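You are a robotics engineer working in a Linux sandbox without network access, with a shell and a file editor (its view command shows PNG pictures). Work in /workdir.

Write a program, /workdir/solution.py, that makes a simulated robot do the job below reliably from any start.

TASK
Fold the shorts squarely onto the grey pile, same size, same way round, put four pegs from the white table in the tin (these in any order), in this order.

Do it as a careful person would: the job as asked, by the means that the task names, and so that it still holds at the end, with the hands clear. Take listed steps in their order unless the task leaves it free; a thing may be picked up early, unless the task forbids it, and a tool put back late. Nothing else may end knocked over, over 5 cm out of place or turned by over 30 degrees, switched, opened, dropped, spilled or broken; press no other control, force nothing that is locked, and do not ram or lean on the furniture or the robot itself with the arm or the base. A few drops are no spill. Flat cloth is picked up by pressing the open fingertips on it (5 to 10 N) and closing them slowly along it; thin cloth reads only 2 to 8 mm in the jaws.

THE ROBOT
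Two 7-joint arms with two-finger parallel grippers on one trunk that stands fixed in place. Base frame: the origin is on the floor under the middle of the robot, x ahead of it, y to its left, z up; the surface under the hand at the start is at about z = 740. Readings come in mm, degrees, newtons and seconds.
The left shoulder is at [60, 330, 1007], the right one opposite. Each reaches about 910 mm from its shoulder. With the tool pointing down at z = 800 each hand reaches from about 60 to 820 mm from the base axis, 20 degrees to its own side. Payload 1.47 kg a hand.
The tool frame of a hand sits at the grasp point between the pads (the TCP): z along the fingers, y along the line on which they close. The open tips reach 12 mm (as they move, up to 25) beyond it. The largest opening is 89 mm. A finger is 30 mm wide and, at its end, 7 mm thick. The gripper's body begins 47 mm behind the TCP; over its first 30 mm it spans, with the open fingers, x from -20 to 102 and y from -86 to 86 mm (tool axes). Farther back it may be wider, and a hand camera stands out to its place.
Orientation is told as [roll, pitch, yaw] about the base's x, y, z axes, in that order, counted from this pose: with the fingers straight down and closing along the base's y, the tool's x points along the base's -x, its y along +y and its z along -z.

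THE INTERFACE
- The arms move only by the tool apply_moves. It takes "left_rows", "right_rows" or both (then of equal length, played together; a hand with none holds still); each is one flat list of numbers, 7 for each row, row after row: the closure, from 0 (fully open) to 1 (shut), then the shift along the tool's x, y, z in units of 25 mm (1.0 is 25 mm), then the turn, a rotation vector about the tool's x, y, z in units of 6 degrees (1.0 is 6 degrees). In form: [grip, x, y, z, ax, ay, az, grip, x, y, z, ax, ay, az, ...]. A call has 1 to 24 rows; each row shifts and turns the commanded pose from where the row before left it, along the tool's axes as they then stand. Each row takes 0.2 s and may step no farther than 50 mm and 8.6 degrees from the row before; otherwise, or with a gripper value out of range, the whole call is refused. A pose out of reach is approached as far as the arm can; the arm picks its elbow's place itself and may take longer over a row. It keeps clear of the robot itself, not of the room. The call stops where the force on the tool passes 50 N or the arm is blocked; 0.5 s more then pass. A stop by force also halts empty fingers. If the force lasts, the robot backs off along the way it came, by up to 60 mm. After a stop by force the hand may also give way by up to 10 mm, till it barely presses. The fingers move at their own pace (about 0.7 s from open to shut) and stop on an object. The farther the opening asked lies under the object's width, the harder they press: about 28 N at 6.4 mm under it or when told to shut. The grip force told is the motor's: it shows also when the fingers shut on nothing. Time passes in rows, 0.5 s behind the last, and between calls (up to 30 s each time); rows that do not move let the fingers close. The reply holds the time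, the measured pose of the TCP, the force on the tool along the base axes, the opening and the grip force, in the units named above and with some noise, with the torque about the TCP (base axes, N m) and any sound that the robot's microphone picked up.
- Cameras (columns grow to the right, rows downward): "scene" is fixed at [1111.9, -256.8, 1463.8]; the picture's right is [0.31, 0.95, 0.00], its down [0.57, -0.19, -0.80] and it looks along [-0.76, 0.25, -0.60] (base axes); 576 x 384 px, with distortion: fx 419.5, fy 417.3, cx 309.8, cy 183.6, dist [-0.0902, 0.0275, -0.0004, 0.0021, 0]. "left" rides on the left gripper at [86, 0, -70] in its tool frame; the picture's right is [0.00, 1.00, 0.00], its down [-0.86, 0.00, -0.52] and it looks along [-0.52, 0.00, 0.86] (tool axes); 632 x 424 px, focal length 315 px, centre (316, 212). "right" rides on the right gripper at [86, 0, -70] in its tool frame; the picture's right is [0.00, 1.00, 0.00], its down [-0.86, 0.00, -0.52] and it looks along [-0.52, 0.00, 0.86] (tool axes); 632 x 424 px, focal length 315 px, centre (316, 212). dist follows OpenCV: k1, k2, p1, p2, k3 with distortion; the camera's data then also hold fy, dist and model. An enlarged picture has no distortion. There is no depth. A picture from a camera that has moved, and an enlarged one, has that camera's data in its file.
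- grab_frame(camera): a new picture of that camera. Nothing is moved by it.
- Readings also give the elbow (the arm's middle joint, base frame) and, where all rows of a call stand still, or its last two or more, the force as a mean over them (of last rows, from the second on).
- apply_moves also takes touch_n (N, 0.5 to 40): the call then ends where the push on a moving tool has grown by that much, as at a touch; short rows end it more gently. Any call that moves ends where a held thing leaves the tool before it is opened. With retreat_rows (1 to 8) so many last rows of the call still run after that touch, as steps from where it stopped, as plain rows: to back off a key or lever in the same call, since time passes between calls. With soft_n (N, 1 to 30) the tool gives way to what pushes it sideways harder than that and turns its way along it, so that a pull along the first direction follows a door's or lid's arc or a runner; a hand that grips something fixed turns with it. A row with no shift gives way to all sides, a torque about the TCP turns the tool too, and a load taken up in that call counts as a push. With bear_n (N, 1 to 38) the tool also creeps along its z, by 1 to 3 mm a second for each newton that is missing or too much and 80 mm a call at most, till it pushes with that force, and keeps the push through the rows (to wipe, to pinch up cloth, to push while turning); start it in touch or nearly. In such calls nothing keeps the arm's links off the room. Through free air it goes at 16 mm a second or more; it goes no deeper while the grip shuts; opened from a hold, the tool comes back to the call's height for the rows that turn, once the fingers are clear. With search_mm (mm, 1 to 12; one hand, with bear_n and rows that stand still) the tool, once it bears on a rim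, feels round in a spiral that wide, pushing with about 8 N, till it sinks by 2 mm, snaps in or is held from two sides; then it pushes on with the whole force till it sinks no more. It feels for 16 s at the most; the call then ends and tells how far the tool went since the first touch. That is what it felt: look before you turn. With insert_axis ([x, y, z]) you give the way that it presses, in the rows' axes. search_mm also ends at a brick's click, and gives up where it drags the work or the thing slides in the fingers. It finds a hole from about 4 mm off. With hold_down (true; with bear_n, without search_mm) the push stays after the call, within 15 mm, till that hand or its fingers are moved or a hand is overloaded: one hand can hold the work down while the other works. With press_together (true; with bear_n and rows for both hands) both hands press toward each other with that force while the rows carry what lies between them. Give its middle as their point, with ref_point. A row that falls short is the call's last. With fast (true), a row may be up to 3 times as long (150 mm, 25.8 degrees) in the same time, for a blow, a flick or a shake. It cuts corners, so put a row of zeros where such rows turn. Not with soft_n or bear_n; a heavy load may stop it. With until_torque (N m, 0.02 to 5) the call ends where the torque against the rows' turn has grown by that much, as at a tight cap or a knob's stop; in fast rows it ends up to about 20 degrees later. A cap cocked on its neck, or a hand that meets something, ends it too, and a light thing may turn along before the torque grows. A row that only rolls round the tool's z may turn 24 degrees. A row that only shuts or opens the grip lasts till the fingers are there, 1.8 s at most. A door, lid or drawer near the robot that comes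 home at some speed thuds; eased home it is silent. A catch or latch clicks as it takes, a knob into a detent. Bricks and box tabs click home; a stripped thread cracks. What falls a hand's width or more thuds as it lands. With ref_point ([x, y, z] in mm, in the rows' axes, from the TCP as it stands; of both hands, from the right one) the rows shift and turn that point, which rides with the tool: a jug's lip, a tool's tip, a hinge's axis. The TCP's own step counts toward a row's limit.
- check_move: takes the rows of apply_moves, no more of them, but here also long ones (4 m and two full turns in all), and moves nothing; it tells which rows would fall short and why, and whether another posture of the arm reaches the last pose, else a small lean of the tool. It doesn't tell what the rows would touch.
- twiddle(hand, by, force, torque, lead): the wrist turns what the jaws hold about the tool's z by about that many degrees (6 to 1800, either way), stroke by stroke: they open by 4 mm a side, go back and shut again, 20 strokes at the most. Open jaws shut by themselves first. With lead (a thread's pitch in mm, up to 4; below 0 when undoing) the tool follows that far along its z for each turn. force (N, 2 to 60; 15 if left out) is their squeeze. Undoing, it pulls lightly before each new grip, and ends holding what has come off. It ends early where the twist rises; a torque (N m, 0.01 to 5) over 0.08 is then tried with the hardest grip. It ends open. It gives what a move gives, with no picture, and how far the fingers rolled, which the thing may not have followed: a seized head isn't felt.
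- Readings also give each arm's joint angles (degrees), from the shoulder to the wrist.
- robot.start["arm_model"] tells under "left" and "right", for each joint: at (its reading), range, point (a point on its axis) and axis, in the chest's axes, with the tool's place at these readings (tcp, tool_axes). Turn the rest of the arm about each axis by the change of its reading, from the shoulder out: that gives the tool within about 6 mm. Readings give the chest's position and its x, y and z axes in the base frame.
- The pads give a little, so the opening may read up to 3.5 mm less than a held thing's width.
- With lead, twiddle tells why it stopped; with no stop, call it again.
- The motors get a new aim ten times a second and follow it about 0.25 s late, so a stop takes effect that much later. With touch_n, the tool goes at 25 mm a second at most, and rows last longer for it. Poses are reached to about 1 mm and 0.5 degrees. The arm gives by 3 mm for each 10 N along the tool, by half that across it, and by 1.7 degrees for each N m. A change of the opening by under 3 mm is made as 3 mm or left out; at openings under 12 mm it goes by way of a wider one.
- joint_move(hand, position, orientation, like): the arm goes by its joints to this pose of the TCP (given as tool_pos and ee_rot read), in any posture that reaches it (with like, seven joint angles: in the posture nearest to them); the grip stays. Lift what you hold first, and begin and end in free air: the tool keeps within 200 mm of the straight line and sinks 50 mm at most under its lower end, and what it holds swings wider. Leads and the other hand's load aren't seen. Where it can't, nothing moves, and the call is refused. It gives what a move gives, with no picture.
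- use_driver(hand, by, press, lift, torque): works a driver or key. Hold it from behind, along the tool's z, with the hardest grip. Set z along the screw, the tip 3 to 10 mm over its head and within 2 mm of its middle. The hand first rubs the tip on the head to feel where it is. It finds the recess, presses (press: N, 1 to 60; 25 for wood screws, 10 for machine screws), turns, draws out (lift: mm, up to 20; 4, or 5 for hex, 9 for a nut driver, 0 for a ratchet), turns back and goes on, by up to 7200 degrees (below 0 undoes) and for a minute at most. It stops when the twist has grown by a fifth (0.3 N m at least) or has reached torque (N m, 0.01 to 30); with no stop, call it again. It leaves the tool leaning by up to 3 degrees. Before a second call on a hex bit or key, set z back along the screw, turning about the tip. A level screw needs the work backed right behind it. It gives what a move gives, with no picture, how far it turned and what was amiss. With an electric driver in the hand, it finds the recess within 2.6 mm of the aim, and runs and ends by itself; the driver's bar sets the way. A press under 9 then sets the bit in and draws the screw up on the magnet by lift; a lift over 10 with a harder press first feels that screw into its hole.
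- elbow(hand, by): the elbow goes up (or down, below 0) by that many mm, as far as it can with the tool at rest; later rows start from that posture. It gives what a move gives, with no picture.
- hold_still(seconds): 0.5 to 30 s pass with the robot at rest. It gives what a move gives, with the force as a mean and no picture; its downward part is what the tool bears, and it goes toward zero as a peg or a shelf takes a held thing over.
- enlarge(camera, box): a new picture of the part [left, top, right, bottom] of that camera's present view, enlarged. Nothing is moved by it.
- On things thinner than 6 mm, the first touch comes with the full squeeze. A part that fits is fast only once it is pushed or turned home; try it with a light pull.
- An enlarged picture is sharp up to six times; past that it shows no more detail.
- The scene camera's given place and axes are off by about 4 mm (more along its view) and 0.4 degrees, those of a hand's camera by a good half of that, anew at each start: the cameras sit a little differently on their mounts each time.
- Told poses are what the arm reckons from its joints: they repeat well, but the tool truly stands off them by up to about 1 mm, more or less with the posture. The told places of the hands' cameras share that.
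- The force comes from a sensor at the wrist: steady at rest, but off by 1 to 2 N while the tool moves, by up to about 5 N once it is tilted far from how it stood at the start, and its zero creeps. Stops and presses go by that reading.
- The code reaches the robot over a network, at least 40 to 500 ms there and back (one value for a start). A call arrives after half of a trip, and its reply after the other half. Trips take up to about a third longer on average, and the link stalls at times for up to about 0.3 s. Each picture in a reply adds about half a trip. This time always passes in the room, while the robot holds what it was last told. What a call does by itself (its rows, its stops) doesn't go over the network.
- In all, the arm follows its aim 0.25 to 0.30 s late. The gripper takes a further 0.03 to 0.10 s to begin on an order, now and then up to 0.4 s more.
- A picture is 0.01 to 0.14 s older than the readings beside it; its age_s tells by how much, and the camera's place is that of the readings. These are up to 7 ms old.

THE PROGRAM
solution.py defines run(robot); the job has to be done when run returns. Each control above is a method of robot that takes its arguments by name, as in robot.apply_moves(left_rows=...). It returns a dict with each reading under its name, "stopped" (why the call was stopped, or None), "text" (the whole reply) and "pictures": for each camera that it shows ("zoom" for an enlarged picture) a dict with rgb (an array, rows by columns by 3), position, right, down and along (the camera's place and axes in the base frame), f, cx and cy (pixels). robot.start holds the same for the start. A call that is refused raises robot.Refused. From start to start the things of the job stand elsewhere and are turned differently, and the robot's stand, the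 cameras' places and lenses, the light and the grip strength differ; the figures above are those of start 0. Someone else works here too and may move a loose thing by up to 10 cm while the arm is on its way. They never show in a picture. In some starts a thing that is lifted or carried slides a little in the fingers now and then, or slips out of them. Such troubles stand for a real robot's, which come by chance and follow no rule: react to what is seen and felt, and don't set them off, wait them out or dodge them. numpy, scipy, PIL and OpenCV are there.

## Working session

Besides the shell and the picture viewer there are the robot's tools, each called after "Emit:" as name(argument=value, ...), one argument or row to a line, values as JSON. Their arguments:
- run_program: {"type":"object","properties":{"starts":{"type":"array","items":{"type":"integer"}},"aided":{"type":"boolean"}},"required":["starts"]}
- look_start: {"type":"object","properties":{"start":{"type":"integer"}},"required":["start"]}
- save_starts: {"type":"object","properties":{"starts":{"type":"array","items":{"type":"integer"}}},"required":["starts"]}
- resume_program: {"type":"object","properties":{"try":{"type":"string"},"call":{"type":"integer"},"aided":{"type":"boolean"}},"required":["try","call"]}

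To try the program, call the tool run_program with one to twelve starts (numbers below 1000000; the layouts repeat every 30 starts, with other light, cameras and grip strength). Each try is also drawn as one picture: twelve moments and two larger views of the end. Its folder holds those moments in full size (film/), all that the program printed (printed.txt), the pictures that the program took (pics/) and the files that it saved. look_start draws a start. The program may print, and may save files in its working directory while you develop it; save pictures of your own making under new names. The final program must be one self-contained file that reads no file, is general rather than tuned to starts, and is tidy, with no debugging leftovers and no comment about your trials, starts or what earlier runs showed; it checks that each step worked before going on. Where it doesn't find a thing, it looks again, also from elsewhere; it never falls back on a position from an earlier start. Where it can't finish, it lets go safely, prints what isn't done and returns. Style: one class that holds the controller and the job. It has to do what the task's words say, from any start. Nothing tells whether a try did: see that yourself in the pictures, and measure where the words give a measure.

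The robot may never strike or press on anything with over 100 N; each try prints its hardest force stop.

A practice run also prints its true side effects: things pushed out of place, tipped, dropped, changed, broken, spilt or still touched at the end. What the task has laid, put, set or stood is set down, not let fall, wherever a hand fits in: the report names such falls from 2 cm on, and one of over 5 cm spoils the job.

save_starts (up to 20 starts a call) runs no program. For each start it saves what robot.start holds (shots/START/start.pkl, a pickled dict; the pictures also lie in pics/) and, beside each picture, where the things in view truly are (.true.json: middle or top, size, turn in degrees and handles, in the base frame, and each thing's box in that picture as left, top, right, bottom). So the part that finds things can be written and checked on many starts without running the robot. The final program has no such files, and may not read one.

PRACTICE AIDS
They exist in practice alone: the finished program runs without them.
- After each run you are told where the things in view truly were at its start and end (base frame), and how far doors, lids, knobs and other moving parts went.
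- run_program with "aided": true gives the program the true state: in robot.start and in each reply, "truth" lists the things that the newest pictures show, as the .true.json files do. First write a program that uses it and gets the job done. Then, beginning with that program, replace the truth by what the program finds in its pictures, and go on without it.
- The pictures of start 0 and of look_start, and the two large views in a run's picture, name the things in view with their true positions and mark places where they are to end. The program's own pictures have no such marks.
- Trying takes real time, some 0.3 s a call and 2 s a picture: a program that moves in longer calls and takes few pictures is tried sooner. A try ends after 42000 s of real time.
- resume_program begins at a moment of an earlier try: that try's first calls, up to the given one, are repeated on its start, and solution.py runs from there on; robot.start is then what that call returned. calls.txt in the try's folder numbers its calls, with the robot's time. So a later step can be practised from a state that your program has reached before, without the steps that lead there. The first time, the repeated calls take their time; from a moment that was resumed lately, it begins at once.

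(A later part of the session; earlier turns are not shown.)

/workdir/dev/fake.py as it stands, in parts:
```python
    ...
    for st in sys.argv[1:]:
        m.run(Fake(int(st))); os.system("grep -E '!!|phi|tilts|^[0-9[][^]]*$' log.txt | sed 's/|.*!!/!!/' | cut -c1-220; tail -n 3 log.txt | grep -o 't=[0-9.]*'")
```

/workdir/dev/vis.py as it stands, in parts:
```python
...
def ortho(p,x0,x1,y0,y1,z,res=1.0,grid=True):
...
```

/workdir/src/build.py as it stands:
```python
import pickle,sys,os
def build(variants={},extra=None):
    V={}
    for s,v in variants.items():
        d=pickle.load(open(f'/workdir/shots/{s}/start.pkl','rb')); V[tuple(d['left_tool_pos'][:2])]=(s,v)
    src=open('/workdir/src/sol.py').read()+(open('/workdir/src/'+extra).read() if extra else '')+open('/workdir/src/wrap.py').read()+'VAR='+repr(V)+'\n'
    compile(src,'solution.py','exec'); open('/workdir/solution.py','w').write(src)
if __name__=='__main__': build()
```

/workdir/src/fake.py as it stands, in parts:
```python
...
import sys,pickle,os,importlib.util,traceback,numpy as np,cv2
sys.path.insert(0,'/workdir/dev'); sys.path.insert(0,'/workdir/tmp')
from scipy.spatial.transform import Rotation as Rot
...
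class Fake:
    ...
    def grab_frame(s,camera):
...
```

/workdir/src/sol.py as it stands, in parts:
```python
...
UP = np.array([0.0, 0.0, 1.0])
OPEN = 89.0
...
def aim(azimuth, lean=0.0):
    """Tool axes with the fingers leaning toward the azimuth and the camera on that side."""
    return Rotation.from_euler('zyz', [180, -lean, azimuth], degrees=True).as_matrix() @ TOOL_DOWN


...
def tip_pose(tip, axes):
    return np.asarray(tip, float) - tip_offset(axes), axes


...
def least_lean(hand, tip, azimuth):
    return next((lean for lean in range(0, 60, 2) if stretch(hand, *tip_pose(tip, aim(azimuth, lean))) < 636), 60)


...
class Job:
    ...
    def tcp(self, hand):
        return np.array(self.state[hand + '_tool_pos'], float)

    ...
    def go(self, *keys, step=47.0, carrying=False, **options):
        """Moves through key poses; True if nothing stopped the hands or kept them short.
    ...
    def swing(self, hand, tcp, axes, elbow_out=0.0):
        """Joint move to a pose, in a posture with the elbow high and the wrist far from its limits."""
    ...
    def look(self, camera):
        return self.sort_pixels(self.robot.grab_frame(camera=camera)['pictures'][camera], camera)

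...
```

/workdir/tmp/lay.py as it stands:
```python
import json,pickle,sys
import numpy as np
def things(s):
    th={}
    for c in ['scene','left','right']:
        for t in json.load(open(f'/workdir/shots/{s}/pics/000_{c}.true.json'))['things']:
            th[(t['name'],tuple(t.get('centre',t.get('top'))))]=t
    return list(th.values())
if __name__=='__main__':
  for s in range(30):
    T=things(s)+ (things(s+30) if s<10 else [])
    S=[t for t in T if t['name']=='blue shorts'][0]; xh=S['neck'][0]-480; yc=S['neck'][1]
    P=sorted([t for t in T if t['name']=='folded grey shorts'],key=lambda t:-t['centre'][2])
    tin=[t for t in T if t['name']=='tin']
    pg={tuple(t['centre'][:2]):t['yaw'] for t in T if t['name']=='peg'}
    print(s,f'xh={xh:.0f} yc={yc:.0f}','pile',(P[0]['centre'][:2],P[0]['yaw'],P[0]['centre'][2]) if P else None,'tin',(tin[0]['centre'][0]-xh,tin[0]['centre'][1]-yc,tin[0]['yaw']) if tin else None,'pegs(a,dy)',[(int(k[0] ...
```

```bash
cd /workdir; python dev/show.py 008 t3 cols=4 h=280; python tmp/lay.py 2>/dev/null | cut -c1-200 | head -40
```

```text
0 xh=325 yc=20 pile ([631.0, -443.0], -88.0, 764.0) tin (235.0, 357.0, -90.0) pegs(a,dy) [(-27, -239, -95), (79, 342, 18), (32, -461, -148), (68, 414, -116)]
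1 xh=325 yc=70 pile None tin (179.0, 403.0, -175.0) pegs(a,dy) [(29, -361, -14), (433, 283, -11), (12, 411, 114), (37, -448, -154)]
2 xh=275 yc=70 pile ([516.0, -395.0], -89.0, 765.0) tin (308.0, 392.0, -173.0) pegs(a,dy) [(19, 351, 174), (39, -441, -177), (27, -357, -1), (179, 351, 144)]
3 xh=275 yc=120 pile ([516.0, -345.0], -89.0, 765.0) tin (403.0, 407.0, 179.0) pegs(a,dy) [(43, -362, 10), (-2, -596, 142), (123, 349, -155), (5, 393, -78), (6, 393, -78)]
4 xh=325 yc=120 pile ([568.0, -356.0], -88.0, 764.0) tin (235.0, 357.0, -90.0) pegs(a,dy) [(14, -420, 167), (-26, -314, 78), (29, 421, -54), (110, 351, 104)]
5 xh=225 yc=70 pile None tin (235.0, 357.0, -90.0) pegs(a,dy) [(45, -346, -14), (43, -403, -174), (380, 306, 102), (97, 396, -90), (46, -346, -14)]
6 xh=275 yc=120 pile ([531.0, -345.0], -88.0, 765.0) tin (235.0, 357.0, -90.0) pegs(a,dy) [(11, 395, 53), (111, 356, -88), (44, -568, 110), (46, -339, -15)]
7 xh=325 yc=20 pile ([571.0, -456.0], -88.0, 764.0) tin (235.0, 357.0, -90.0) pegs(a,dy) [(103, 412, -2), (45, -458, 175), (47, -380, 7), (106, 334, 7)]
8 xh=275 yc=70 pile ([529.0, -406.0], -90.0, 764.0) tin (235.0, 357.0, -90.0) pegs(a,dy) [(49, -360, -34), (135, 366, -74), (35, -428, 179), (-21, 253, 78)]
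9 xh=225 yc=20 pile ([479.0, -458.0], -89.0, 764.0) tin (235.0, 357.0, -90.0) pegs(a,dy) [(82, 345, 8), (45, -333, 3), (17, -438, -178), (72, 422, -34)]
10 xh=275 yc=70 pile ([595.0, -396.0], -86.0, 764.0) tin (235.0, 357.0, -90.0) pegs(a,dy) [(41, -528, 126), (-13, -429, -106), (77, 394, -90), (406, 352, 162)]
11 xh=375 yc=70 pile None tin None pegs(a,dy) [(-26, 135, 72), (27, -436, 154), (71, 366, 28), (45, -355, 26)]
12 xh=325 yc=120 pile ([570.0, -352.0], -87.0, 764.0) tin (235.0, 390.0, 0.0) pegs(a,dy) [(31, -358, -13), (34, -519, -51), (356, 322, -59), (95, 387, 115)]
13 xh=275 yc=-30 pile ([529.0, -502.0], -91.0, 764.0) tin (235.0, 357.0, -90.0) pegs(a,dy) [(-3, 393, 27), (33, -361, 180), (85, 352, -20), (-13, -497, -62)]
14 xh=225 yc=70 pile None tin (235.0, 357.0, -90.0) pegs(a,dy) [(22, -350, -13), (-14, 387, 98), (14, -531, 45), (68, 335, -178)]
15 xh=275 yc=120 pile None tin (235.0, 357.0, -90.0) pegs(a,dy) [(46, -367, 4), (67, 411, -149), (-31, 406, 80), (40, -484, -125)]
16 xh=375 yc=20 pile ([645.0, -452.0], -90.0, 764.0) tin (237.0, 398.0, -86.0) pegs(a,dy) [(-7, 370, 48), (12, -337, -5), (92, -373, -74), (89, 337, -13)]
17 xh=325 yc=-30 pile None tin (224.0, 391.0, -5.0) pegs(a,dy) [(104, 365, -72), (21, 371, -142), (19, -389, -31), (29, -522, 116)]
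18 xh=325 yc=20 pile ([593.0, -451.0], -90.0, 764.0) tin (235.0, 357.0, -90.0) pegs(a,dy) [(33, -490, 78), (50, -365, -7), (78, 414, -157), (-5, 396, 65)]
19 xh=325 yc=20 pile None tin (235.0, 357.0, -90.0) pegs(a,dy) [(53, 387, -92), (112, 388, 89), (51, -352, -16), (33, -437, 150)]
20 xh=225 yc=120 pile ([492.0, -350.0], -87.0, 764.0) tin (235.0, 357.0, -90.0) pegs(a,dy) [(58, -341, -6), (5, -459, 68), (71, 395, 141), (-25, 197, 75)]
21 xh=325 yc=120 pile ([588.0, -355.0], -87.0, 764.0) tin (235.0, 357.0, -90.0) pegs(a,dy) [(15, 355, -171), (19, -455, 162), (122, 415, 72), (49, -362, -11)]
22 xh=325 yc=170 pile None tin None pegs(a,dy) [(61, 363, -57), (25, -359, -11), (0, 410, 84), (67, -478, 152)]
23 xh=275 yc=-30 pile ([537.0, -493.0], -88.0, 764.0) tin (235.0, 357.0, -90.0) pegs(a,dy) [(38, -343, -11), (395, 320, -60), (-19, 262, 89), (55, -419, -158)]
24 xh=225 yc=170 pile None tin (338.0, 398.0, -79.0) pegs(a,dy) [(215, 390, -97), (33, -400, -165), (138, 388, -157), (-18, -320, -93)]
25 xh=375 yc=-130 pile None tin (235.0, 357.0, -90.0) pegs(a,dy) [(112, 357, 67), (16, -449, -165), (24, 381, -19), (39, -378, 10)]
26 xh=375 yc=20 pile ([616.0, -445.0], -89.0, 765.0) tin (228.0, 390.0, -4.0) pegs(a,dy) [(21, -374, -5), (-18, 378, -75), (34, 365, 75), (45, -475, -167)]
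27 xh=225 yc=170 pile ([466.0, -296.0], -89.0, 765.0) tin (309.0, 388.0, 92.0) pegs(a,dy) [(23, -591, -104), (4, -384, 75), (146, 356, 158), (11, 360, 41)]
28 xh=275 yc=120 pile ([559.0, -357.0], -88.0, 764.0) tin (439.0, 392.0, -83.0) pegs(a,dy) [(-12, 396, 56), (75, -485, -175), (183, 398, -8), (41, -370, -19)]
29 xh=325 yc=70 pile ([634.0, -388.0], -88.0, 764.0) tin (235.0, 357.0, -90.0) pegs(a,dy) [(48, -509, -69), (130, 360, 82), (99, -348, 162), (83, 353, 89)]
```

View /workdir/tmp/a.png

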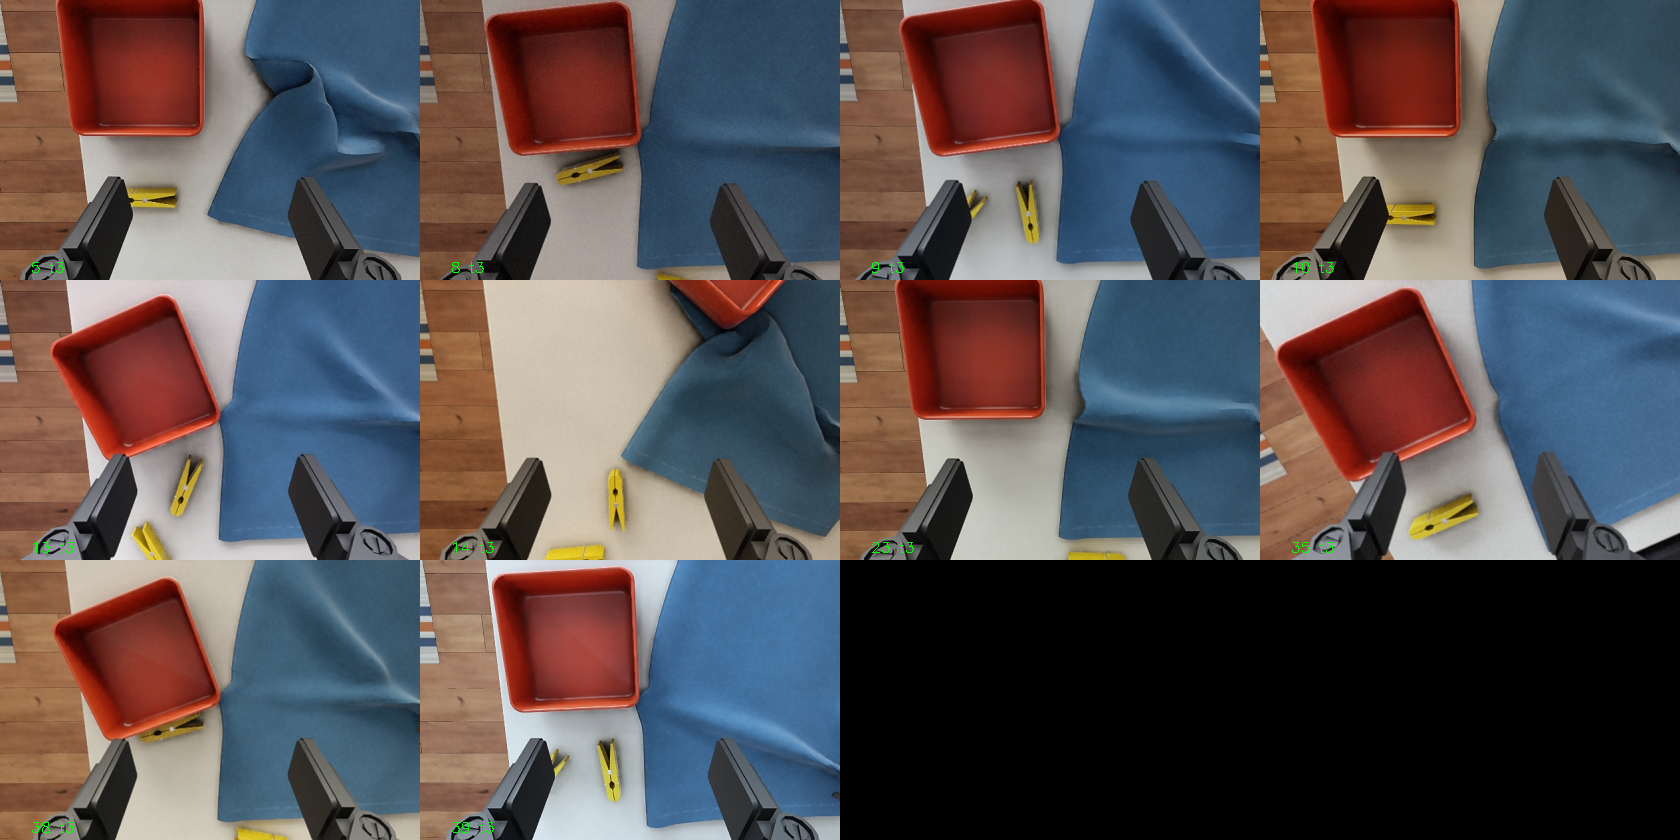

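```bash
cd /workdir; cat > src/x1.py <<'EOF'

class Dev(Job):
    def F(s): return np.array(s.state['left_ft_force'])
    def run(s):
        v=s.V; T=s.robot.start['truth']; S=[t for t in T if t['name']=='blue shorts'][0]; yc=S['neck'][1]; xh=S['neck'][0]-480
        C=np.array([xh+177,yc+299,742.])
        w=v['wall']
        if w=='R': p=np.array([xh+205,yc+298.5,762]); R=aim(0,0)
        if w=='L': p=np.array([xh+205,yc+415.5,762]); R=aim(0,0)
        if w=='N': p=np.array([xh+177,yc+v.get('py',367),763]); R=aim(-90,35)
        if v.get('hold'):
            hold=np.array([xh+v.get('ha',165),yc+v['hold'],743]); az=v.get('haz',75); RR=aim(az,max(v.get('hlean',25),least_lean('right',hold,az)))
            s.swing('right',*tip_pose(hold+40*UP,RR),elbow_out=30)
        else: s.swing('right',np.array([350,-350,1000.]),aim(0,0))
        s.swing('left',*tip_pose(p+70*UP,R),elbow_out=20)
        k=[{'left':(*tip_pose(p+40*UP,R),24.)},{'left':tip_pose(p,R)},{'left':(None,None,0.)}]
        if v.get('hold'):
            k[0]['right']=(*tip_pose(hold+20*UP,RR),45.); k[1]['right']=tip_pose(hold+3*UP,RR)
        s.go(*k)
        if v.get('hold'): s.go({'right':(),'rows':4},bear_n=v.get('hf',25),hold_down=True)
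        P=s.tcp('left'); st={'Q':np.eye(3),'d':np.zeros(3)}
        ax=np.array(v.get('axis',[1,0,0]),float); ax/=np.linalg.norm(ax)
        def mv(a=None,d=None):
            if a is not None: st['Q']=Rotation.from_rotvec(ax*a,degrees=True).as_matrix()
            if d is not None: st['d']=np.array(d,float)
            return {'left':(C+st['Q']@(P-C)+st['d'],st['Q']@R)}
        def pull(u,lim,n=8,step=7):
            u=np.array(u,float)/np.linalg.norm(u)
            for i in range(n):
                s.go(mv(d=st['d']+u*step),carrying=True)
                if np.linalg.norm(s.F())>lim: return False
        lift=v.get('lift',6)
        if v.get('pre'):
            s.go(mv(d=[0,0,lift]),carrying=True); pull([0,1,0],v['pre'])
            for a in range(10,v['roll']+1,10): s.go(mv(a),carrying=True)
        else:
            s.go(mv(d=[0,0,lift]),*[mv(a) for a in np.linspace(0,v['roll'],int(v['roll']/8)+2)[1:]],carrying=True)
        pull(v.get('u',[0,1,0]),14,v.get('n',7),v.get('step',7))
        s.robot.grab_frame(camera='scene')
        s.go(*[mv(a) for a in np.linspace(v['roll'],0,4)[1:]],mv(d=[0,30,8]),mv(d=[0,30,1]),{'left':(None,None,24.)})
        s.go({'left':(s.tcp('left')+60*UP,),'right':(s.tcp('right')+50*UP,)},{'left':(*tip_pose([xh+150,yc+280,900],aim(0,20)),OPEN)})
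        s.look('left')
EOF
cat > tmp/b.py <<'EOF'
import sys; sys.path.insert(0,'/workdir/src')
from build import build
V={0:dict(wall='R',hold=70,roll=20),
7:dict(wall='R',hold=70,roll=30),
8:dict(wall='R',hold=70,roll=40),
9:dict(wall='R',hold=40,roll=50,lift=15,hlean=35),
10:dict(wall='R',hold=70,roll=40,pre=6,n=5),
13:dict(wall='R',hold=70,roll=40,axis=[1,-0.6,0]),
14:dict(wall='L',hold=150,roll=55,hlean=35),
18:dict(wall='L',roll=80,n=5,step=12),
19:dict(wall='N',roll=80,n=5,step=12),
23:dict(wall='N',hold=70,roll=55),
29:dict(wall='N',roll=110,lift=40,u=[0,0.6,1],n=4,step=15),
5:dict(wall='R',hold=70,roll=40,axis=[1,0.6,0],lift=30)}
build(V,'x1.py'); print(list(V))
EOF
python tmp/b.py
```

```text
[0, 7, 8, 9, 10, 13, 14, 18, 19, 23, 29, 5]
```

Emit:
run_program(
  starts=[0,7,8,9,10,13,14,18,19,23,29,5],
  aided=true,
)

```text
start 0: the program ran to its end; ended at 27 s after 15 calls; force stops 0; side effects: none; picture: runs/011_start0/film.png
truly, at the start (base frame, mm): blue shorts middle [563.0, 20.0, 742.0], its own corners (two of the hem, then the upper outer ends) [[325.0, 338.0, 745.0], [325.0, -298.0, 745.0], [805.0, -179.0, 746.0], [804.0, 215.0, 750.0]], the middle of its top edge [805.0, 20.0, 742.0], 100% lying open; peg middle [298.0, -219.0, 748.0], turned -95.0 degrees; peg tin top [560.0, 377.0, 744.0], turned -90.0 degrees; peg middle [404.0, 362.0, 748.0], turned 18.0 degrees; peg middle [357.0, -441.0, 748.0], turned -148.0 degrees; peg middle [393.0, 434.0, 748.0], turned -116.0 degrees; tin middle [560.0, 377.0, 763.0], turned -90.0 degrees; folded grey shorts middle [631.0, -443.0, 764.0], turned -88.0 degrees; folded grey shorts middle [636.0, -437.0, 748.0], turned -91.0 degrees
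truly, at the end (base frame, mm): blue shorts middle [554.0, 39.0, 743.0], its own corners (two of the hem, then the upper outer ends) [[333.0, 346.0, 742.0], [328.0, -283.0, 744.0], [785.0, -157.0, 745.0], [790.0, 231.0, 749.0]], the middle of its top edge [788.0, 40.0, 742.0], 97% lying open; peg middle [298.0, -219.0, 748.0], turned -95.0 degrees; peg tin top [534.0, 412.0, 744.0], turned -71.0 degrees; peg middle [404.0, 362.0, 748.0], turned 18.0 degrees; peg middle [357.0, -441.0, 748.0], turned -148.0 degrees; peg middle [393.0, 434.0, 748.0], turned -116.0 degrees; tin middle [534.0, 412.0, 763.0], turned -71.0 degrees

start 7: the program ran to its end; ended at 24 s after 15 calls; force stops 0; side effects: none; picture: runs/011_start7/film.png
truly, at the start (base frame, mm): blue shorts middle [563.0, 20.0, 742.0], its own corners (two of the hem, then the upper outer ends) [[325.0, 338.0, 744.0], [325.0, -298.0, 745.0], [805.0, -179.0, 746.0], [804.0, 215.0, 750.0]], the middle of its top edge [805.0, 20.0, 742.0], 100% lying open; peg middle [428.0, 432.0, 748.0], turned -2.0 degrees; peg tin top [560.0, 377.0, 744.0], turned -90.0 degrees; peg middle [370.0, -438.0, 748.0], turned 175.0 degrees; peg middle [372.0, -360.0, 748.0], turned 7.0 degrees; peg middle [431.0, 354.0, 748.0], turned 7.0 degrees; tin middle [560.0, 377.0, 763.0], turned -90.0 degrees; folded grey shorts middle [571.0, -456.0, 764.0], turned -88.0 degrees; folded grey shorts middle [576.0, -449.0, 748.0], turned -91.0 degrees
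truly, at the end (base frame, mm): blue shorts middle [554.0, 40.0, 743.0], its own corners (two of the hem, then the upper outer ends) [[331.0, 346.0, 742.0], [327.0, -283.0, 744.0], [785.0, -157.0, 745.0], [790.0, 233.0, 749.0]], the middle of its top edge [788.0, 41.0, 742.0], 98% lying open; peg middle [428.0, 432.0, 748.0], turned -2.0 degrees; peg tin top [536.0, 411.0, 744.0], turned -75.0 degrees; peg middle [370.0, -438.0, 748.0], turned 175.0 degrees; peg middle [372.0, -360.0, 748.0], turned 7.0 degrees; peg middle [431.0, 354.0, 748.0], turned 6.0 degrees; tin middle [536.0, 411.0, 763.0], turned -75.0 degrees

start 8: the program ran to its end; ended at 24 s after 16 calls; force stops 0; side effects: none; picture: runs/011_start8/film.png
truly, at the start (base frame, mm): blue shorts middle [513.0, 70.0, 742.0], its own corners (two of the hem, then the upper outer ends) [[275.0, 388.0, 744.0], [275.0, -248.0, 745.0], [755.0, -129.0, 746.0], [754.0, 265.0, 750.0]], the middle of its top edge [755.0, 70.0, 742.0], 100% lying open; peg middle [324.0, -290.0, 748.0], turned -34.0 degrees; peg tin top [510.0, 427.0, 744.0], turned -90.0 degrees; peg middle [410.0, 436.0, 748.0], turned -74.0 degrees; peg middle [310.0, -358.0, 748.0], turned 179.0 degrees; peg middle [254.0, 323.0, 748.0], turned 78.0 degrees; tin middle [510.0, 427.0, 763.0], turned -90.0 degrees; folded grey shorts middle [529.0, -406.0, 764.0], turned -90.0 degrees; folded grey shorts middle [535.0, -400.0, 748.0], turned -92.0 degrees
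truly, at the end (base frame, mm): blue shorts middle [504.0, 89.0, 743.0], its own corners (two of the hem, then the upper outer ends) [[277.0, 383.0, 742.0], [277.0, -231.0, 744.0], [735.0, -105.0, 745.0], [736.0, 286.0, 750.0]], the middle of its top edge [738.0, 94.0, 742.0], 97% lying open; peg middle [324.0, -290.0, 748.0], turned -34.0 degrees; peg tin top [504.0, 470.0, 744.0], turned -90.0 degrees; peg middle [410.0, 436.0, 748.0], turned -74.0 degrees; peg middle [310.0, -358.0, 748.0], turned 179.0 degrees; peg middle [254.0, 323.0, 748.0], turned 78.0 degrees; tin middle [504.0, 470.0, 762.0], turned -90.0 degrees

start 9: the program ran to its end; ended at 27 s after 17 calls; force stops 0; side effects: none; picture: runs/011_start9/film.png
truly, at the start (base frame, mm): blue shorts middle [463.0, 20.0, 742.0], its own corners (two of the hem, then the upper outer ends) [[225.0, 338.0, 744.0], [225.0, -298.0, 745.0], [705.0, -179.0, 746.0], [704.0, 215.0, 750.0]], the middle of its top edge [705.0, 20.0, 742.0], 100% lying open; peg middle [307.0, 365.0, 748.0], turned 8.0 degrees; peg tin top [460.0, 377.0, 744.0], turned -90.0 degrees; peg middle [270.0, -313.0, 748.0], turned 3.0 degrees; peg middle [242.0, -418.0, 748.0], turned -178.0 degrees; peg middle [297.0, 442.0, 748.0], turned -34.0 degrees; tin middle [460.0, 377.0, 763.0], turned -90.0 degrees; folded grey shorts middle [479.0, -458.0, 764.0], turned -89.0 degrees; folded grey shorts middle [484.0, -452.0, 748.0], turned -92.0 degrees
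truly, at the end (base frame, mm): blue shorts middle [454.0, 38.0, 743.0], its own corners (two of the hem, then the upper outer ends) [[227.0, 337.0, 742.0], [225.0, -281.0, 744.0], [684.0, -159.0, 745.0], [689.0, 233.0, 749.0]], the middle of its top edge [688.0, 39.0, 742.0], 97% lying open; peg middle [307.0, 365.0, 748.0], turned 8.0 degrees; peg tin top [459.0, 409.0, 744.0], turned -90.0 degrees; peg middle [270.0, -313.0, 748.0], turned 3.0 degrees; peg middle [242.0, -418.0, 748.0], turned -178.0 degrees; peg middle [297.0, 442.0, 748.0], turned -34.0 degrees; tin middle [459.0, 409.0, 762.0], turned -90.0 degrees

start 10: the program ran to its end; ended at 34 s after 19 calls; force stops 0; side effects: none; picture: runs/011_start10/film.png
truly, at the start (base frame, mm): blue shorts middle [513.0, 70.0, 742.0], its own corners (two of the hem, then the upper outer ends) [[275.0, 388.0, 745.0], [275.0, -248.0, 745.0], [755.0, -129.0, 746.0], [754.0, 265.0, 750.0]], the middle of its top edge [755.0, 70.0, 742.0], 100% lying open; peg middle [316.0, -458.0, 748.0], turned 126.0 degrees; peg tin top [510.0, 427.0, 744.0], turned -90.0 degrees; peg middle [262.0, -359.0, 748.0], turned -106.0 degrees; peg middle [352.0, 464.0, 748.0], turned -90.0 degrees; peg middle [681.0, 422.0, 748.0], turned 162.0 degrees; tin middle [510.0, 427.0, 763.0], turned -90.0 degrees; folded grey shorts middle [595.0, -396.0, 764.0], turned -86.0 degrees; folded grey shorts middle [600.0, -389.0, 748.0], turned -88.0 degrees
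truly, at the end (base frame, mm): blue shorts middle [503.0, 92.0, 743.0], its own corners (two of the hem, then the upper outer ends) [[280.0, 393.0, 742.0], [277.0, -229.0, 744.0], [733.0, -106.0, 745.0], [740.0, 285.0, 749.0]], the middle of its top edge [738.0, 92.0, 742.0], 97% lying open; peg middle [316.0, -458.0, 748.0], turned 126.0 degrees; peg tin top [474.0, 463.0, 744.0], turned -66.0 degrees; peg middle [262.0, -359.0, 748.0], turned -106.0 degrees; peg middle [352.0, 464.0, 748.0], turned -90.0 degrees; peg middle [681.0, 422.0, 748.0], turned 162.0 degrees; tin middle [474.0, 463.0, 762.0], turned -66.0 degrees

start 13: the program ran to its end; ended at 30 s after 15 calls; force stops 0; side effects: peg tin was pushed out of place; picture: runs/011_start13/film.png
truly, at the start (base frame, mm): blue shorts middle [513.0, -30.0, 742.0], its own corners (two of the hem, then the upper outer ends) [[275.0, 288.0, 744.0], [275.0, -348.0, 745.0], [755.0, -229.0, 746.0], [754.0, 166.0, 750.0]], the middle of its top edge [755.0, -30.0, 742.0], 100% lying open; peg middle [272.0, 363.0, 748.0], turned 27.0 degrees; peg tin top [510.0, 327.0, 744.0], turned -90.0 degrees; peg middle [308.0, -391.0, 748.0], turned 180.0 degrees; peg middle [360.0, 322.0, 748.0], turned -20.0 degrees; peg middle [262.0, -527.0, 748.0], turned -62.0 degrees; folded grey shorts middle [529.0, -502.0, 764.0], turned -91.0 degrees; folded grey shorts middle [535.0, -496.0, 748.0], turned -93.0 degrees; tin middle [510.0, 327.0, 763.0], turned -90.0 degrees
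truly, at the end (base frame, mm): blue shorts middle [501.0, -12.0, 743.0], its own corners (two of the hem, then the upper outer ends) [[277.0, 287.0, 742.0], [276.0, -334.0, 744.0], [730.0, -206.0, 745.0], [737.0, 178.0, 749.0]], the middle of its top edge [734.0, -10.0, 742.0], 96% lying open; peg middle [272.0, 363.0, 748.0], turned 27.0 degrees; peg tin top [463.0, 363.0, 744.0], turned -61.0 degrees; peg middle [308.0, -391.0, 748.0], turned 180.0 degrees; peg middle [360.0, 322.0, 748.0], turned -20.0 degrees; peg middle [262.0, -527.0, 748.0], turned -62.0 degrees; tin middle [463.0, 363.0, 762.0], turned -61.0 degrees

start 14: the program ran to its end; ended at 29 s after 17 calls; force stops 0; side effects: none; picture: runs/011_start14/film.png
truly, at the start (base frame, mm): blue shorts middle [463.0, 70.0, 742.0], its own corners (two of the hem, then the upper outer ends) [[225.0, 388.0, 745.0], [225.0, -248.0, 745.0], [705.0, -128.0, 746.0], [704.0, 265.0, 750.0]], the middle of its top edge [705.0, 70.0, 742.0], 100% lying open; peg middle [247.0, -280.0, 748.0], turned -13.0 degrees; peg tin top [460.0, 427.0, 744.0], turned -90.0 degrees; peg middle [211.0, 457.0, 748.0], turned 98.0 degrees; peg middle [239.0, -461.0, 748.0], turned 45.0 degrees; peg middle [293.0, 405.0, 748.0], turned -178.0 degrees; tin middle [460.0, 427.0, 763.0], turned -90.0 degrees
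truly, at the end (base frame, mm): blue shorts middle [456.0, 95.0, 743.0], its own corners (two of the hem, then the upper outer ends) [[235.0, 392.0, 742.0], [229.0, -227.0, 744.0], [689.0, -100.0, 745.0], [688.0, 295.0, 750.0]], the middle of its top edge [691.0, 100.0, 742.0], 96% lying open; peg middle [247.0, -280.0, 748.0], turned -13.0 degrees; peg tin top [458.0, 463.0, 744.0], turned -90.0 degrees; peg middle [211.0, 457.0, 748.0], turned 98.0 degrees; peg middle [239.0, -461.0, 748.0], turned 45.0 degrees; peg middle [293.0, 406.0, 748.0], turned -178.0 degrees; tin middle [458.0, 463.0, 762.0], turned -90.0 degrees

start 18: the program ran to its end; ended at 22 s after 13 calls; force stops 0; side effects: none; picture: runs/011_start18/film.png
truly, at the start (base frame, mm): blue shorts middle [563.0, 20.0, 742.0], its own corners (two of the hem, then the upper outer ends) [[325.0, 338.0, 745.0], [325.0, -298.0, 745.0], [805.0, -178.0, 746.0], [804.0, 215.0, 750.0]], the middle of its top edge [805.0, 20.0, 742.0], 100% lying open; peg middle [358.0, -470.0, 748.0], turned 78.0 degrees; peg tin top [560.0, 377.0, 744.0], turned -90.0 degrees; peg middle [375.0, -345.0, 748.0], turned -7.0 degrees; peg middle [403.0, 434.0, 748.0], turned -157.0 degrees; peg middle [320.0, 416.0, 748.0], turned 65.0 degrees; tin middle [560.0, 377.0, 763.0], turned -90.0 degrees; folded grey shorts middle [593.0, -451.0, 764.0], turned -90.0 degrees; folded grey shorts middle [598.0, -445.0, 748.0], turned -93.0 degrees
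truly, at the end (base frame, mm): blue shorts middle [555.0, 74.0, 742.0], its own corners (two of the hem, then the upper outer ends) [[330.0, 400.0, 742.0], [322.0, -246.0, 744.0], [787.0, -131.0, 745.0], [798.0, 264.0, 749.0]], the middle of its top edge [794.0, 69.0, 742.0], 100% lying open; peg middle [358.0, -470.0, 748.0], turned 78.0 degrees; peg tin top [559.0, 409.0, 744.0], turned -91.0 degrees; peg middle [375.0, -345.0, 748.0], turned -7.0 degrees; peg middle [403.0, 434.0, 748.0], turned -157.0 degrees; peg middle [320.0, 416.0, 748.0], turned 65.0 degrees; tin middle [559.0, 409.0, 762.0], turned -91.0 degrees; folded grey shorts middle [593.0, -451.0, 764.0], turned -90.0 degrees; folded grey shorts middle [598.0, -445.0, 748.0], turned -93.0 degrees

start 19: the program ran to its end; ended at 23 s after 13 calls; force stops 0; side effects: none; picture: runs/011_start19/film.png
truly, at the start (base frame, mm): blue shorts middle [563.0, 20.0, 742.0], its own corners (two of the hem, then the upper outer ends) [[325.0, 338.0, 744.0], [325.0, -298.0, 745.0], [805.0, -179.0, 746.0], [804.0, 215.0, 750.0]], the middle of its top edge [805.0, 20.0, 742.0], 100% lying open; peg middle [378.0, 407.0, 748.0], turned -92.0 degrees; peg tin top [560.0, 377.0, 744.0], turned -90.0 degrees; peg middle [437.0, 408.0, 748.0], turned 89.0 degrees; peg middle [376.0, -332.0, 748.0], turned -16.0 degrees; peg middle [358.0, -417.0, 748.0], turned 150.0 degrees; tin middle [560.0, 377.0, 763.0], turned -90.0 degrees
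truly, at the end (base frame, mm): blue shorts middle [553.0, 84.0, 743.0], its own corners (two of the hem, then the upper outer ends) [[334.0, 407.0, 742.0], [324.0, -237.0, 744.0], [789.0, -116.0, 745.0], [793.0, 279.0, 750.0]], the middle of its top edge [792.0, 83.0, 742.0], 100% lying open; peg middle [381.0, 435.0, 748.0], turned -94.0 degrees; peg tin top [560.0, 410.0, 744.0], turned -91.0 degrees; peg middle [438.0, 427.0, 748.0], turned 86.0 degrees; peg middle [376.0, -332.0, 748.0], turned -16.0 degrees; peg middle [358.0, -417.0, 748.0], turned 150.0 degrees; tin middle [560.0, 410.0, 762.0], turned -91.0 degrees; folded grey shorts middle [594.0, -449.0, 764.0], turned -86.0 degrees; folded grey shorts middle [599.0, -442.0, 748.0], turned -89.0 degrees

start 23: the program ran to its end; ended at 28 s after 17 calls; force stops 1, the hardest at 50 N; side effects: none; picture: runs/011_start23/film.png
truly, at the start (base frame, mm): blue shorts middle [513.0, -30.0, 742.0], its own corners (two of the hem, then the upper outer ends) [[275.0, 288.0, 744.0], [276.0, -348.0, 744.0], [755.0, -229.0, 745.0], [754.0, 166.0, 750.0]], the middle of its top edge [755.0, -30.0, 742.0], 100% lying open; peg middle [313.0, -373.0, 748.0], turned -11.0 degrees; peg tin top [510.0, 327.0, 744.0], turned -90.0 degrees; peg middle [670.0, 290.0, 748.0], turned -60.0 degrees; peg middle [256.0, 232.0, 748.0], turned 89.0 degrees; peg middle [330.0, -449.0, 748.0], turned -158.0 degrees; tin middle [510.0, 327.0, 763.0], turned -90.0 degrees; folded grey shorts middle [537.0, -493.0, 764.0], turned -88.0 degrees; folded grey shorts middle [542.0, -486.0, 748.0], turned -90.0 degrees
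truly, at the end (base frame, mm): blue shorts middle [504.0, -14.0, 743.0], its own corners (two of the hem, then the upper outer ends) [[297.0, 292.0, 742.0], [276.0, -335.0, 744.0], [734.0, -209.0, 745.0], [735.0, 184.0, 749.0]], the middle of its top edge [738.0, -10.0, 742.0], 96% lying open; peg middle [313.0, -373.0, 748.0], turned -11.0 degrees; peg tin top [511.0, 356.0, 744.0], turned -91.0 degrees; peg middle [670.0, 290.0, 748.0], turned -60.0 degrees; peg middle [256.0, 232.0, 748.0], turned 89.0 degrees; peg middle [330.0, -449.0, 748.0], turned -158.0 degrees; tin middle [511.0, 356.0, 762.0], turned -91.0 degrees

start 29: the program ran to its end; ended at 30 s after 12 calls; force stops 0; side effects: none; picture: runs/011_start29/film.png
truly, at the start (base frame, mm): blue shorts middle [563.0, 70.0, 742.0], its own corners (two of the hem, then the upper outer ends) [[326.0, 388.0, 744.0], [325.0, -248.0, 745.0], [805.0, -129.0, 746.0], [804.0, 265.0, 750.0]], the middle of its top edge [805.0, 70.0, 742.0], 100% lying open; peg middle [373.0, -439.0, 748.0], turned -69.0 degrees; peg tin top [560.0, 427.0, 744.0], turned -90.0 degrees; peg middle [455.0, 430.0, 748.0], turned 82.0 degrees; peg middle [424.0, -278.0, 748.0], turned 162.0 degrees; peg middle [408.0, 423.0, 748.0], turned 89.0 degrees; tin middle [560.0, 427.0, 763.0], turned -90.0 degrees; folded grey shorts middle [634.0, -388.0, 764.0], turned -88.0 degrees; folded grey shorts middle [640.0, -382.0, 748.0], turned -90.0 degrees
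truly, at the end (base frame, mm): blue shorts middle [555.0, 129.0, 743.0], its own corners (two of the hem, then the upper outer ends) [[368.0, 469.0, 747.0], [325.0, -197.0, 744.0], [789.0, -72.0, 745.0], [790.0, 323.0, 749.0]], the middle of its top edge [790.0, 127.0, 742.0], 98% lying open; peg middle [373.0, -439.0, 748.0], turned -69.0 degrees; peg tin top [559.0, 458.0, 747.0], turned -90.0 degrees; peg middle [455.0, 430.0, 748.0], turned 82.0 degrees; peg middle [424.0, -278.0, 748.0], turned 162.0 degrees; peg middle [410.0, 432.0, 748.0], turned 93.0 degrees; tin middle [560.0, 459.0, 766.0], turned -90.0 degrees; folded grey shorts middle [634.0, -388.0, 764.0], turned -88.0 degrees; folded grey shorts middle [640.0, -382.0, 748.0], turned -90.0 degrees

start 5: the program ran to its end; ended at 33 s after 17 calls; force stops 0; side effects: none; picture: runs/011_start5/film.png
truly, at the start (base frame, mm): blue shorts middle [463.0, 70.0, 742.0], its own corners (two of the hem, then the upper outer ends) [[226.0, 388.0, 744.0], [225.0, -248.0, 745.0], [705.0, -129.0, 746.0], [704.0, 265.0, 750.0]], the middle of its top edge [705.0, 70.0, 742.0], 100% lying open; peg middle [270.0, -276.0, 748.0], turned -14.0 degrees; peg tin top [460.0, 427.0, 744.0], turned -90.0 degrees; peg middle [268.0, -333.0, 748.0], turned -174.0 degrees; peg middle [605.0, 376.0, 748.0], turned 102.0 degrees; peg middle [322.0, 466.0, 748.0], turned -90.0 degrees; tin middle [460.0, 427.0, 763.0], turned -90.0 degrees
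truly, at the end (base frame, mm): blue shorts middle [454.0, 82.0, 743.0], its own corners (two of the hem, then the upper outer ends) [[240.0, 389.0, 742.0], [228.0, -243.0, 744.0], [683.0, -110.0, 745.0], [690.0, 270.0, 750.0]], the middle of its top edge [685.0, 85.0, 742.0], 95% lying open; peg middle [270.0, -276.0, 748.0], turned -14.0 degrees; peg tin top [464.0, 458.0, 744.0], turned -90.0 degrees; peg middle [268.0, -333.0, 748.0], turned -174.0 degrees; peg middle [605.0, 376.0, 748.0], turned 102.0 degrees; peg middle [322.0, 466.0, 748.0], turned -90.0 degrees; tin middle [464.0, 458.0, 762.0], turned -90.0 degrees
```

```bash
cd /workdir; cat > dev/show.py <<'EOF'
import sys,glob,os,pickle,re; sys.path.insert(0,'/workdir/dev')
from vis import *
# usage: show.py run_prefix names... ; name 'o:x' = ortho; 'x#k' = k-th match of x*.pkl (default last)
pre=sys.argv[1]; names=[a for a in sys.argv[2:] if '=' not in a]; opt=dict(a.split('=') for a in sys.argv[2:] if '=' in a)
H=int(opt.get('h',300)); Wd=int(H*float(opt.get('asp',1.5)))
box=[float(v) for v in opt.get('box','200,850,-600,375').split(',')]
dirs=sorted(glob.glob(f'/workdir/runs/{pre}*'),key=lambda d:int(d.split('start')[-1].split('_')[0]))
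if 'only' in opt: dirs=[d for d in dirs if d.split('start')[-1] in opt['only'].split(',')]
rows=[]
for d in dirs:
    row=[]
    for n in names:
        o=n.startswith('o:'); nm=n.split(':')[-1]; k=-1
        if '#' in nm: nm,k=nm.split('#'); k=int(k)
        fs=sorted(glob.glob(f"{d}/{nm}*.pkl"),key=lambda f:int((re.findall(r'_(\d+)\.pkl',f) or [0])[0]))
        im=np.zeros((H,Wd,3),np.uint8)
        if fs and -len(fs)<=k<len(fs):
            p=pickle.load(open(fs[k],'rb'))[0]
            if o:
                b=list(box)
                if 'rel' in opt:
                    T=pickle.load(open(f"/workdir/shots/{int(d.split('start')[-1])%30}/start.pkl",'rb'))
                    import json
                    S=[t for t in json.load(open(glob.glob(f"/workdir/shots/{int(d.split('start')[-1])%30}/pics/*scene.true.json")[0])) if t['name']=='blue shorts'][0]
                    b=[b[0]+S['neck'][0]-480,b[1]+S['neck'][0]-480,b[2]+S['neck'][1],b[3]+S['neck'][1]]
                res=max((b[1]-b[0])/H,(b[3]-b[2])/Wd)
                a=ortho(p,*b,float(opt.get('z',750)),res)[:H,:Wd]; im[:a.shape[0],:a.shape[1]]=a
            else: im=cv2.resize(cv2.cvtColor(p['rgb'],cv2.COLOR_RGB2BGR),(Wd,H),interpolation=cv2.INTER_AREA)
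        cv2.putText(im,d.split('start')[-1]+' '+n,(30,H-8),0,0.5,(0,255,0),1)
        row.append(im)
    rows.append(row)
if 'cols' in opt:
    c=int(opt['cols']); al=[i for r in rows for i in r]
    while len(al)%c: al.append(al[0]*0)
    rows=[al[i:i+c] for i in range(0,len(al),c)]
cv2.imwrite('/workdir/tmp/a.png',np.vstack([np.hstack(r) for r in rows]))
EOF
python dev/show.py 011 '*left' cols=4 h=260
for s in 0 7 8 9 10 13 14 18 19 23 29 5; do head -1 runs/011_start$s/log.txt; grep -v "^ *T\|pic\|JM\|^start" runs/011_start$s/log.txt | sed -e 's/ q=\[[^]]*\]//g; s/t=[0-9.]*//; s/| l //; s/| r.*!!/!!/; s/| r.*//; s/^\[[0-9]*\] *//; s/gap=//; s/pull//; s/hand out of reach.*(row/(/' | cut -c1-90 | tr -s ' ' | tr '\n' ';'; echo; grep "T tin" runs/011_start$s/log.txt | head -1; done
```

```text
start 0 {'wall': 'R', 'hold': 70, 'roll': 20}
[530,318,762] f=[0,0,0] 2.9 ;;[529,312,767] f=[0,0,0] 2.9; [529,318,767] f=[0,0,-1] 2.9; [529,323,768] f=[0,-4,-1] 3.1; [530,329,767] f=[0,-8,-1] 3.1; [529,336,768] f=[0,-12,-1] 3.6; [529,343,767] f=[0,-16,-1] 3.6;[529,359,764] f=[1,-4,0] 24.4;stopped in row 4 (right hand): the held thing left the tool; the commanded pose is now the;[475,300,900] f=[0,0,0] 88.8 ;
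      T tin [559.0, 399.0, 786.0] -90.0 18
start 7 {'wall': 'R', 'hold': 70, 'roll': 30}
[530,319,762] f=[0,0,0] 2.8 ;;[530,309,765] f=[0,0,-1] 2.8; [530,315,765] f=[0,-1,-1] 2.8; [530,321,765] f=[0,-3,-1] 2.8; [530,326,766] f=[0,-8,-1] 3.1; [531,333,766] f=[0,-12,-1] 3.5; [530,340,766] f=[0,-16,-1] 3.5;[528,360,762] f=[0,-4,1] 24.8;stopped in row 4 (right hand): the held thing left the tool; the commanded pose is now the;[475,300,900] f=[0,0,0] 88.9 ;
      T tin [560.0, 391.0, 794.0] -90.0 28
start 8 {'wall': 'R', 'hold': 70, 'roll': 40}
[480,368,762] f=[0,0,0] 2.6 ;;[480,357,763] f=[0,5,0] 2.6; [480,362,763] f=[1,3,1] 2.6; [480,366,763] f=[1,-3,1] 2.6; [480,373,763] f=[0,-7,2] 3.3; [480,380,763] f=[-1,-11,2] 3.3; [480,389,763] f=[-2,-14,0] 3.6; [480,394,762] f=[-1,-17,1] 3.6;[477,411,762] f=[0,0,0] 24.1;stopped in row 4 (right hand): the held thing left the tool; the commanded pose is now the;[425,349,900] f=[0,-1,1] 88.8 ;
      T tin [509.0, 440.0, 798.0] -89.0 38
start 9 {'wall': 'R', 'hold': 40, 'roll': 50, 'lift': 15, 'hlean': 35}
[430,318,762] f=[0,0,0] 2.8 ;;[432,304,772] f=[0,0,-1] 2.8; [429,308,768] f=[0,-2,-1] 2.8; [429,316,769] f=[0,-5,-1] 3.2; [431,323,770] f=[0,-6,-1] 3.2; [430,328,769] f=[0,-9,-1] 3.2; [431,335,770] f=[0,-13,-2] 3.2; [430,355,770] f=[0,0,-1] 2.8; [430,352,769] f=[0,0,-1] 2.8;[429,348,764] f=[0,0,0] 24.0;stopped in row 4 (right hand): the held thing left the tool; the commanded pose is now the;[375,300,900] f=[0,0,0] 88.8 ;
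      T tin [459.0, 390.0, 814.0] -90.0 50
start 10 {'wall': 'R', 'hold': 70, 'roll': 40, 'pre': 6, 'n': 5}
[480,368,762] f=[0,0,0] 3.0 ;;[481,368,768] f=[0,0,-1] 3.0; [479,376,768] f=[0,0,-1] 3.0; [480,381,767] f=[0,-3,-1] 3.3; [480,386,768] f=[0,-8,-1] 3.3;[481,385,768] f=[0,-10,-1] 3.3;[481,382,767] f=[0,-10,-1] 3.3;[480,379,765] f=[0,-10,0] 3.3;[481,377,763] f=[0,-9,0] 3.3; [480,381,762] f=[0,-12,-1] 3.3; [481,389,763] f=[0,-16,-2] 3.3;[478,409,763] f=[0,-3,0] 24.4;stopped in row 4 (right hand): the held thing left the tool; the commanded pose is now the;[425,350,900] f=[0,0,0] 88.8 ;
      T tin [510.0, 434.0, 800.0] -90.0 38
start 13 {'wall': 'R', 'hold': 70, 'roll': 40, 'axis': [1, -0.6, 0]}
[480,268,762] f=[0,0,0] 2.9 ;;[460,255,769] f=[0,0,0] 2.9; [460,260,769] f=[0,-3,1] 2.9; [461,267,770] f=[1,-6,5] 3.2; [458,275,767] f=[0,-8,0] 3.2; [460,280,768] f=[0,-12,0] 3.5; [461,287,769] f=[0,-16,-1] 3.8;[478,310,763] f=[1,-2,0] 24.3;stopped in row 4 (right hand): the held thing left the tool; the commanded pose is now the;[426,250,900] f=[0,0,0] 89.0 ;
      T tin [494.0, 333.0, 813.0] -83.0 37
start 14 {'wall': 'L', 'hold': 150, 'roll': 55, 'hlean': 35}
[429,485,762] f=[0,0,0] 2.9 ;;[430,419,855] f=[-2,2,2] 3.1; [429,425,854] f=[-2,1,2] 3.1; [428,432,855] f=[-1,1,1] 3.1; [429,440,855] f=[-2,0,1] 3.1; [430,445,855] f=[-1,-3,1] 3.6; [429,452,855] f=[-1,-3,0] 4.8; [429,461,855] f=[-1,-4,-1] 6.0; [430,467,855] f=[-1,-4,-1] 6.7;[429,521,766] f=[0,0,0] 24.0;stopped in row 4 (right hand): the held thing left the tool; the commanded pose is now the;[375,350,900] f=[0,0,-1] 88.8 ;
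      T tin [460.0, 423.0, 813.0] -90.0 43
start 18 {'wall': 'L', 'roll': 80, 'n': 5, 'step': 12}
[530,435,761] f=[0,0,0] 2.9;[531,318,869] f=[1,-2,4] 3.3; [529,336,862] f=[0,0,-1] 2.9; [530,343,866] f=[0,-1,-1] 2.9; [530,357,865] f=[0,0,-1] 2.9; [530,368,866] f=[0,-1,-1] 2.9; [530,380,865] f=[0,0,-1] 2.9;[530,465,762] f=[0,0,0] 24.0;[475,300,900] f=[0,0,0] 88.9 ;
      T tin [560.0, 369.0, 808.0] -90.0 80
start 19 {'wall': 'N', 'roll': 80, 'n': 5, 'step': 12}
[501,386,763] f=[0,0,0] 2.7;[503,291,804] f=[-1,-2,4] 2.7; [501,307,798] f=[1,-1,0] 2.7; [500,318,801] f=[0,-1,-1] 2.7; [502,329,801] f=[0,-1,-1] 2.7; [502,342,801] f=[0,0,-1] 2.7; [501,353,801] f=[0,-1,-1] 2.7;[502,416,764] f=[0,0,0] 24.0;[475,300,899] f=[0,0,0] 88.7 ;
      T tin [559.0, 368.0, 808.0] -90.0 80
start 23 {'wall': 'N', 'hold': 70, 'roll': 55}
[452,337,763] f=[0,0,0] 2.8 ;;[452,268,808] f=[0,0,2] 2.8; [452,272,808] f=[0,-4,3] 2.8; [451,282,807] f=[0,-5,2] 2.8; [452,290,806] f=[0,-5,0] 2.8; [451,295,807] f=[0,-5,-1] 2.8; [451,303,807] f=[0,-6,-1] 2.8; [452,310,807] f=[0,-6,-1] 2.8; [451,317,807] f=[0,-7,-1] 2.8;[452,372,765] f=[0,0,0] 24.1;stopped in row 3 (right hand): the held thing left the tool; the commanded pose is now the;[425,250,900] f=[0,0,0] 88.8 ;
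      T tin [510.0, 327.0, 804.0] -90.0 23
start 29 {'wall': 'N', 'roll': 110, 'lift': 40, 'u': [0, 0.6, 1], 'n': 4, 'step': 15}
[502,437,763] f=[0,0,0] 2.8;[502,320,815] f=[0,-1,-1] 2.8; [502,328,828] f=[0,-1,-1] 2.8; [502,335,840] f=[0,-1,-2] 2.8; [502,342,855] f=[0,0,-1] 2.8; [502,350,867] f=[0,0,-1] 2.8;[502,467,765] f=[0,0,0] 24.0;[474,351,901] f=[0,0,0] 88.8 ;
      T tin [561.0, 359.0, 880.0] 89.0 110
start 5 {'wall': 'R', 'hold': 70, 'roll': 40, 'axis': [1, 0.6, 0], 'lift': 30}
[430,368,763] f=[0,0,0] 2.7 ;;[449,360,778] f=[-2,-1,6] 3.2; [446,367,774] f=[0,-2,5] 3.2; [446,372,774] f=[0,-8,3] 3.2; [444,387,774] f=[0,0,4] 3.2; [445,389,774] f=[0,-1,3] 3.2; [445,396,774] f=[0,-1,2] 2.7; [445,403,774] f=[0,-1,0] 2.7; [446,410,774] f=[0,0,0] 2.7;[430,399,763] f=[0,0,0] 24.0;stopped in row 4 (right hand): the held thing left the tool; the commanded pose is now the;[375,350,900] f=[0,0,0] 88.3 ;
      T tin [471.0, 458.0, 804.0] -97.0 36
```

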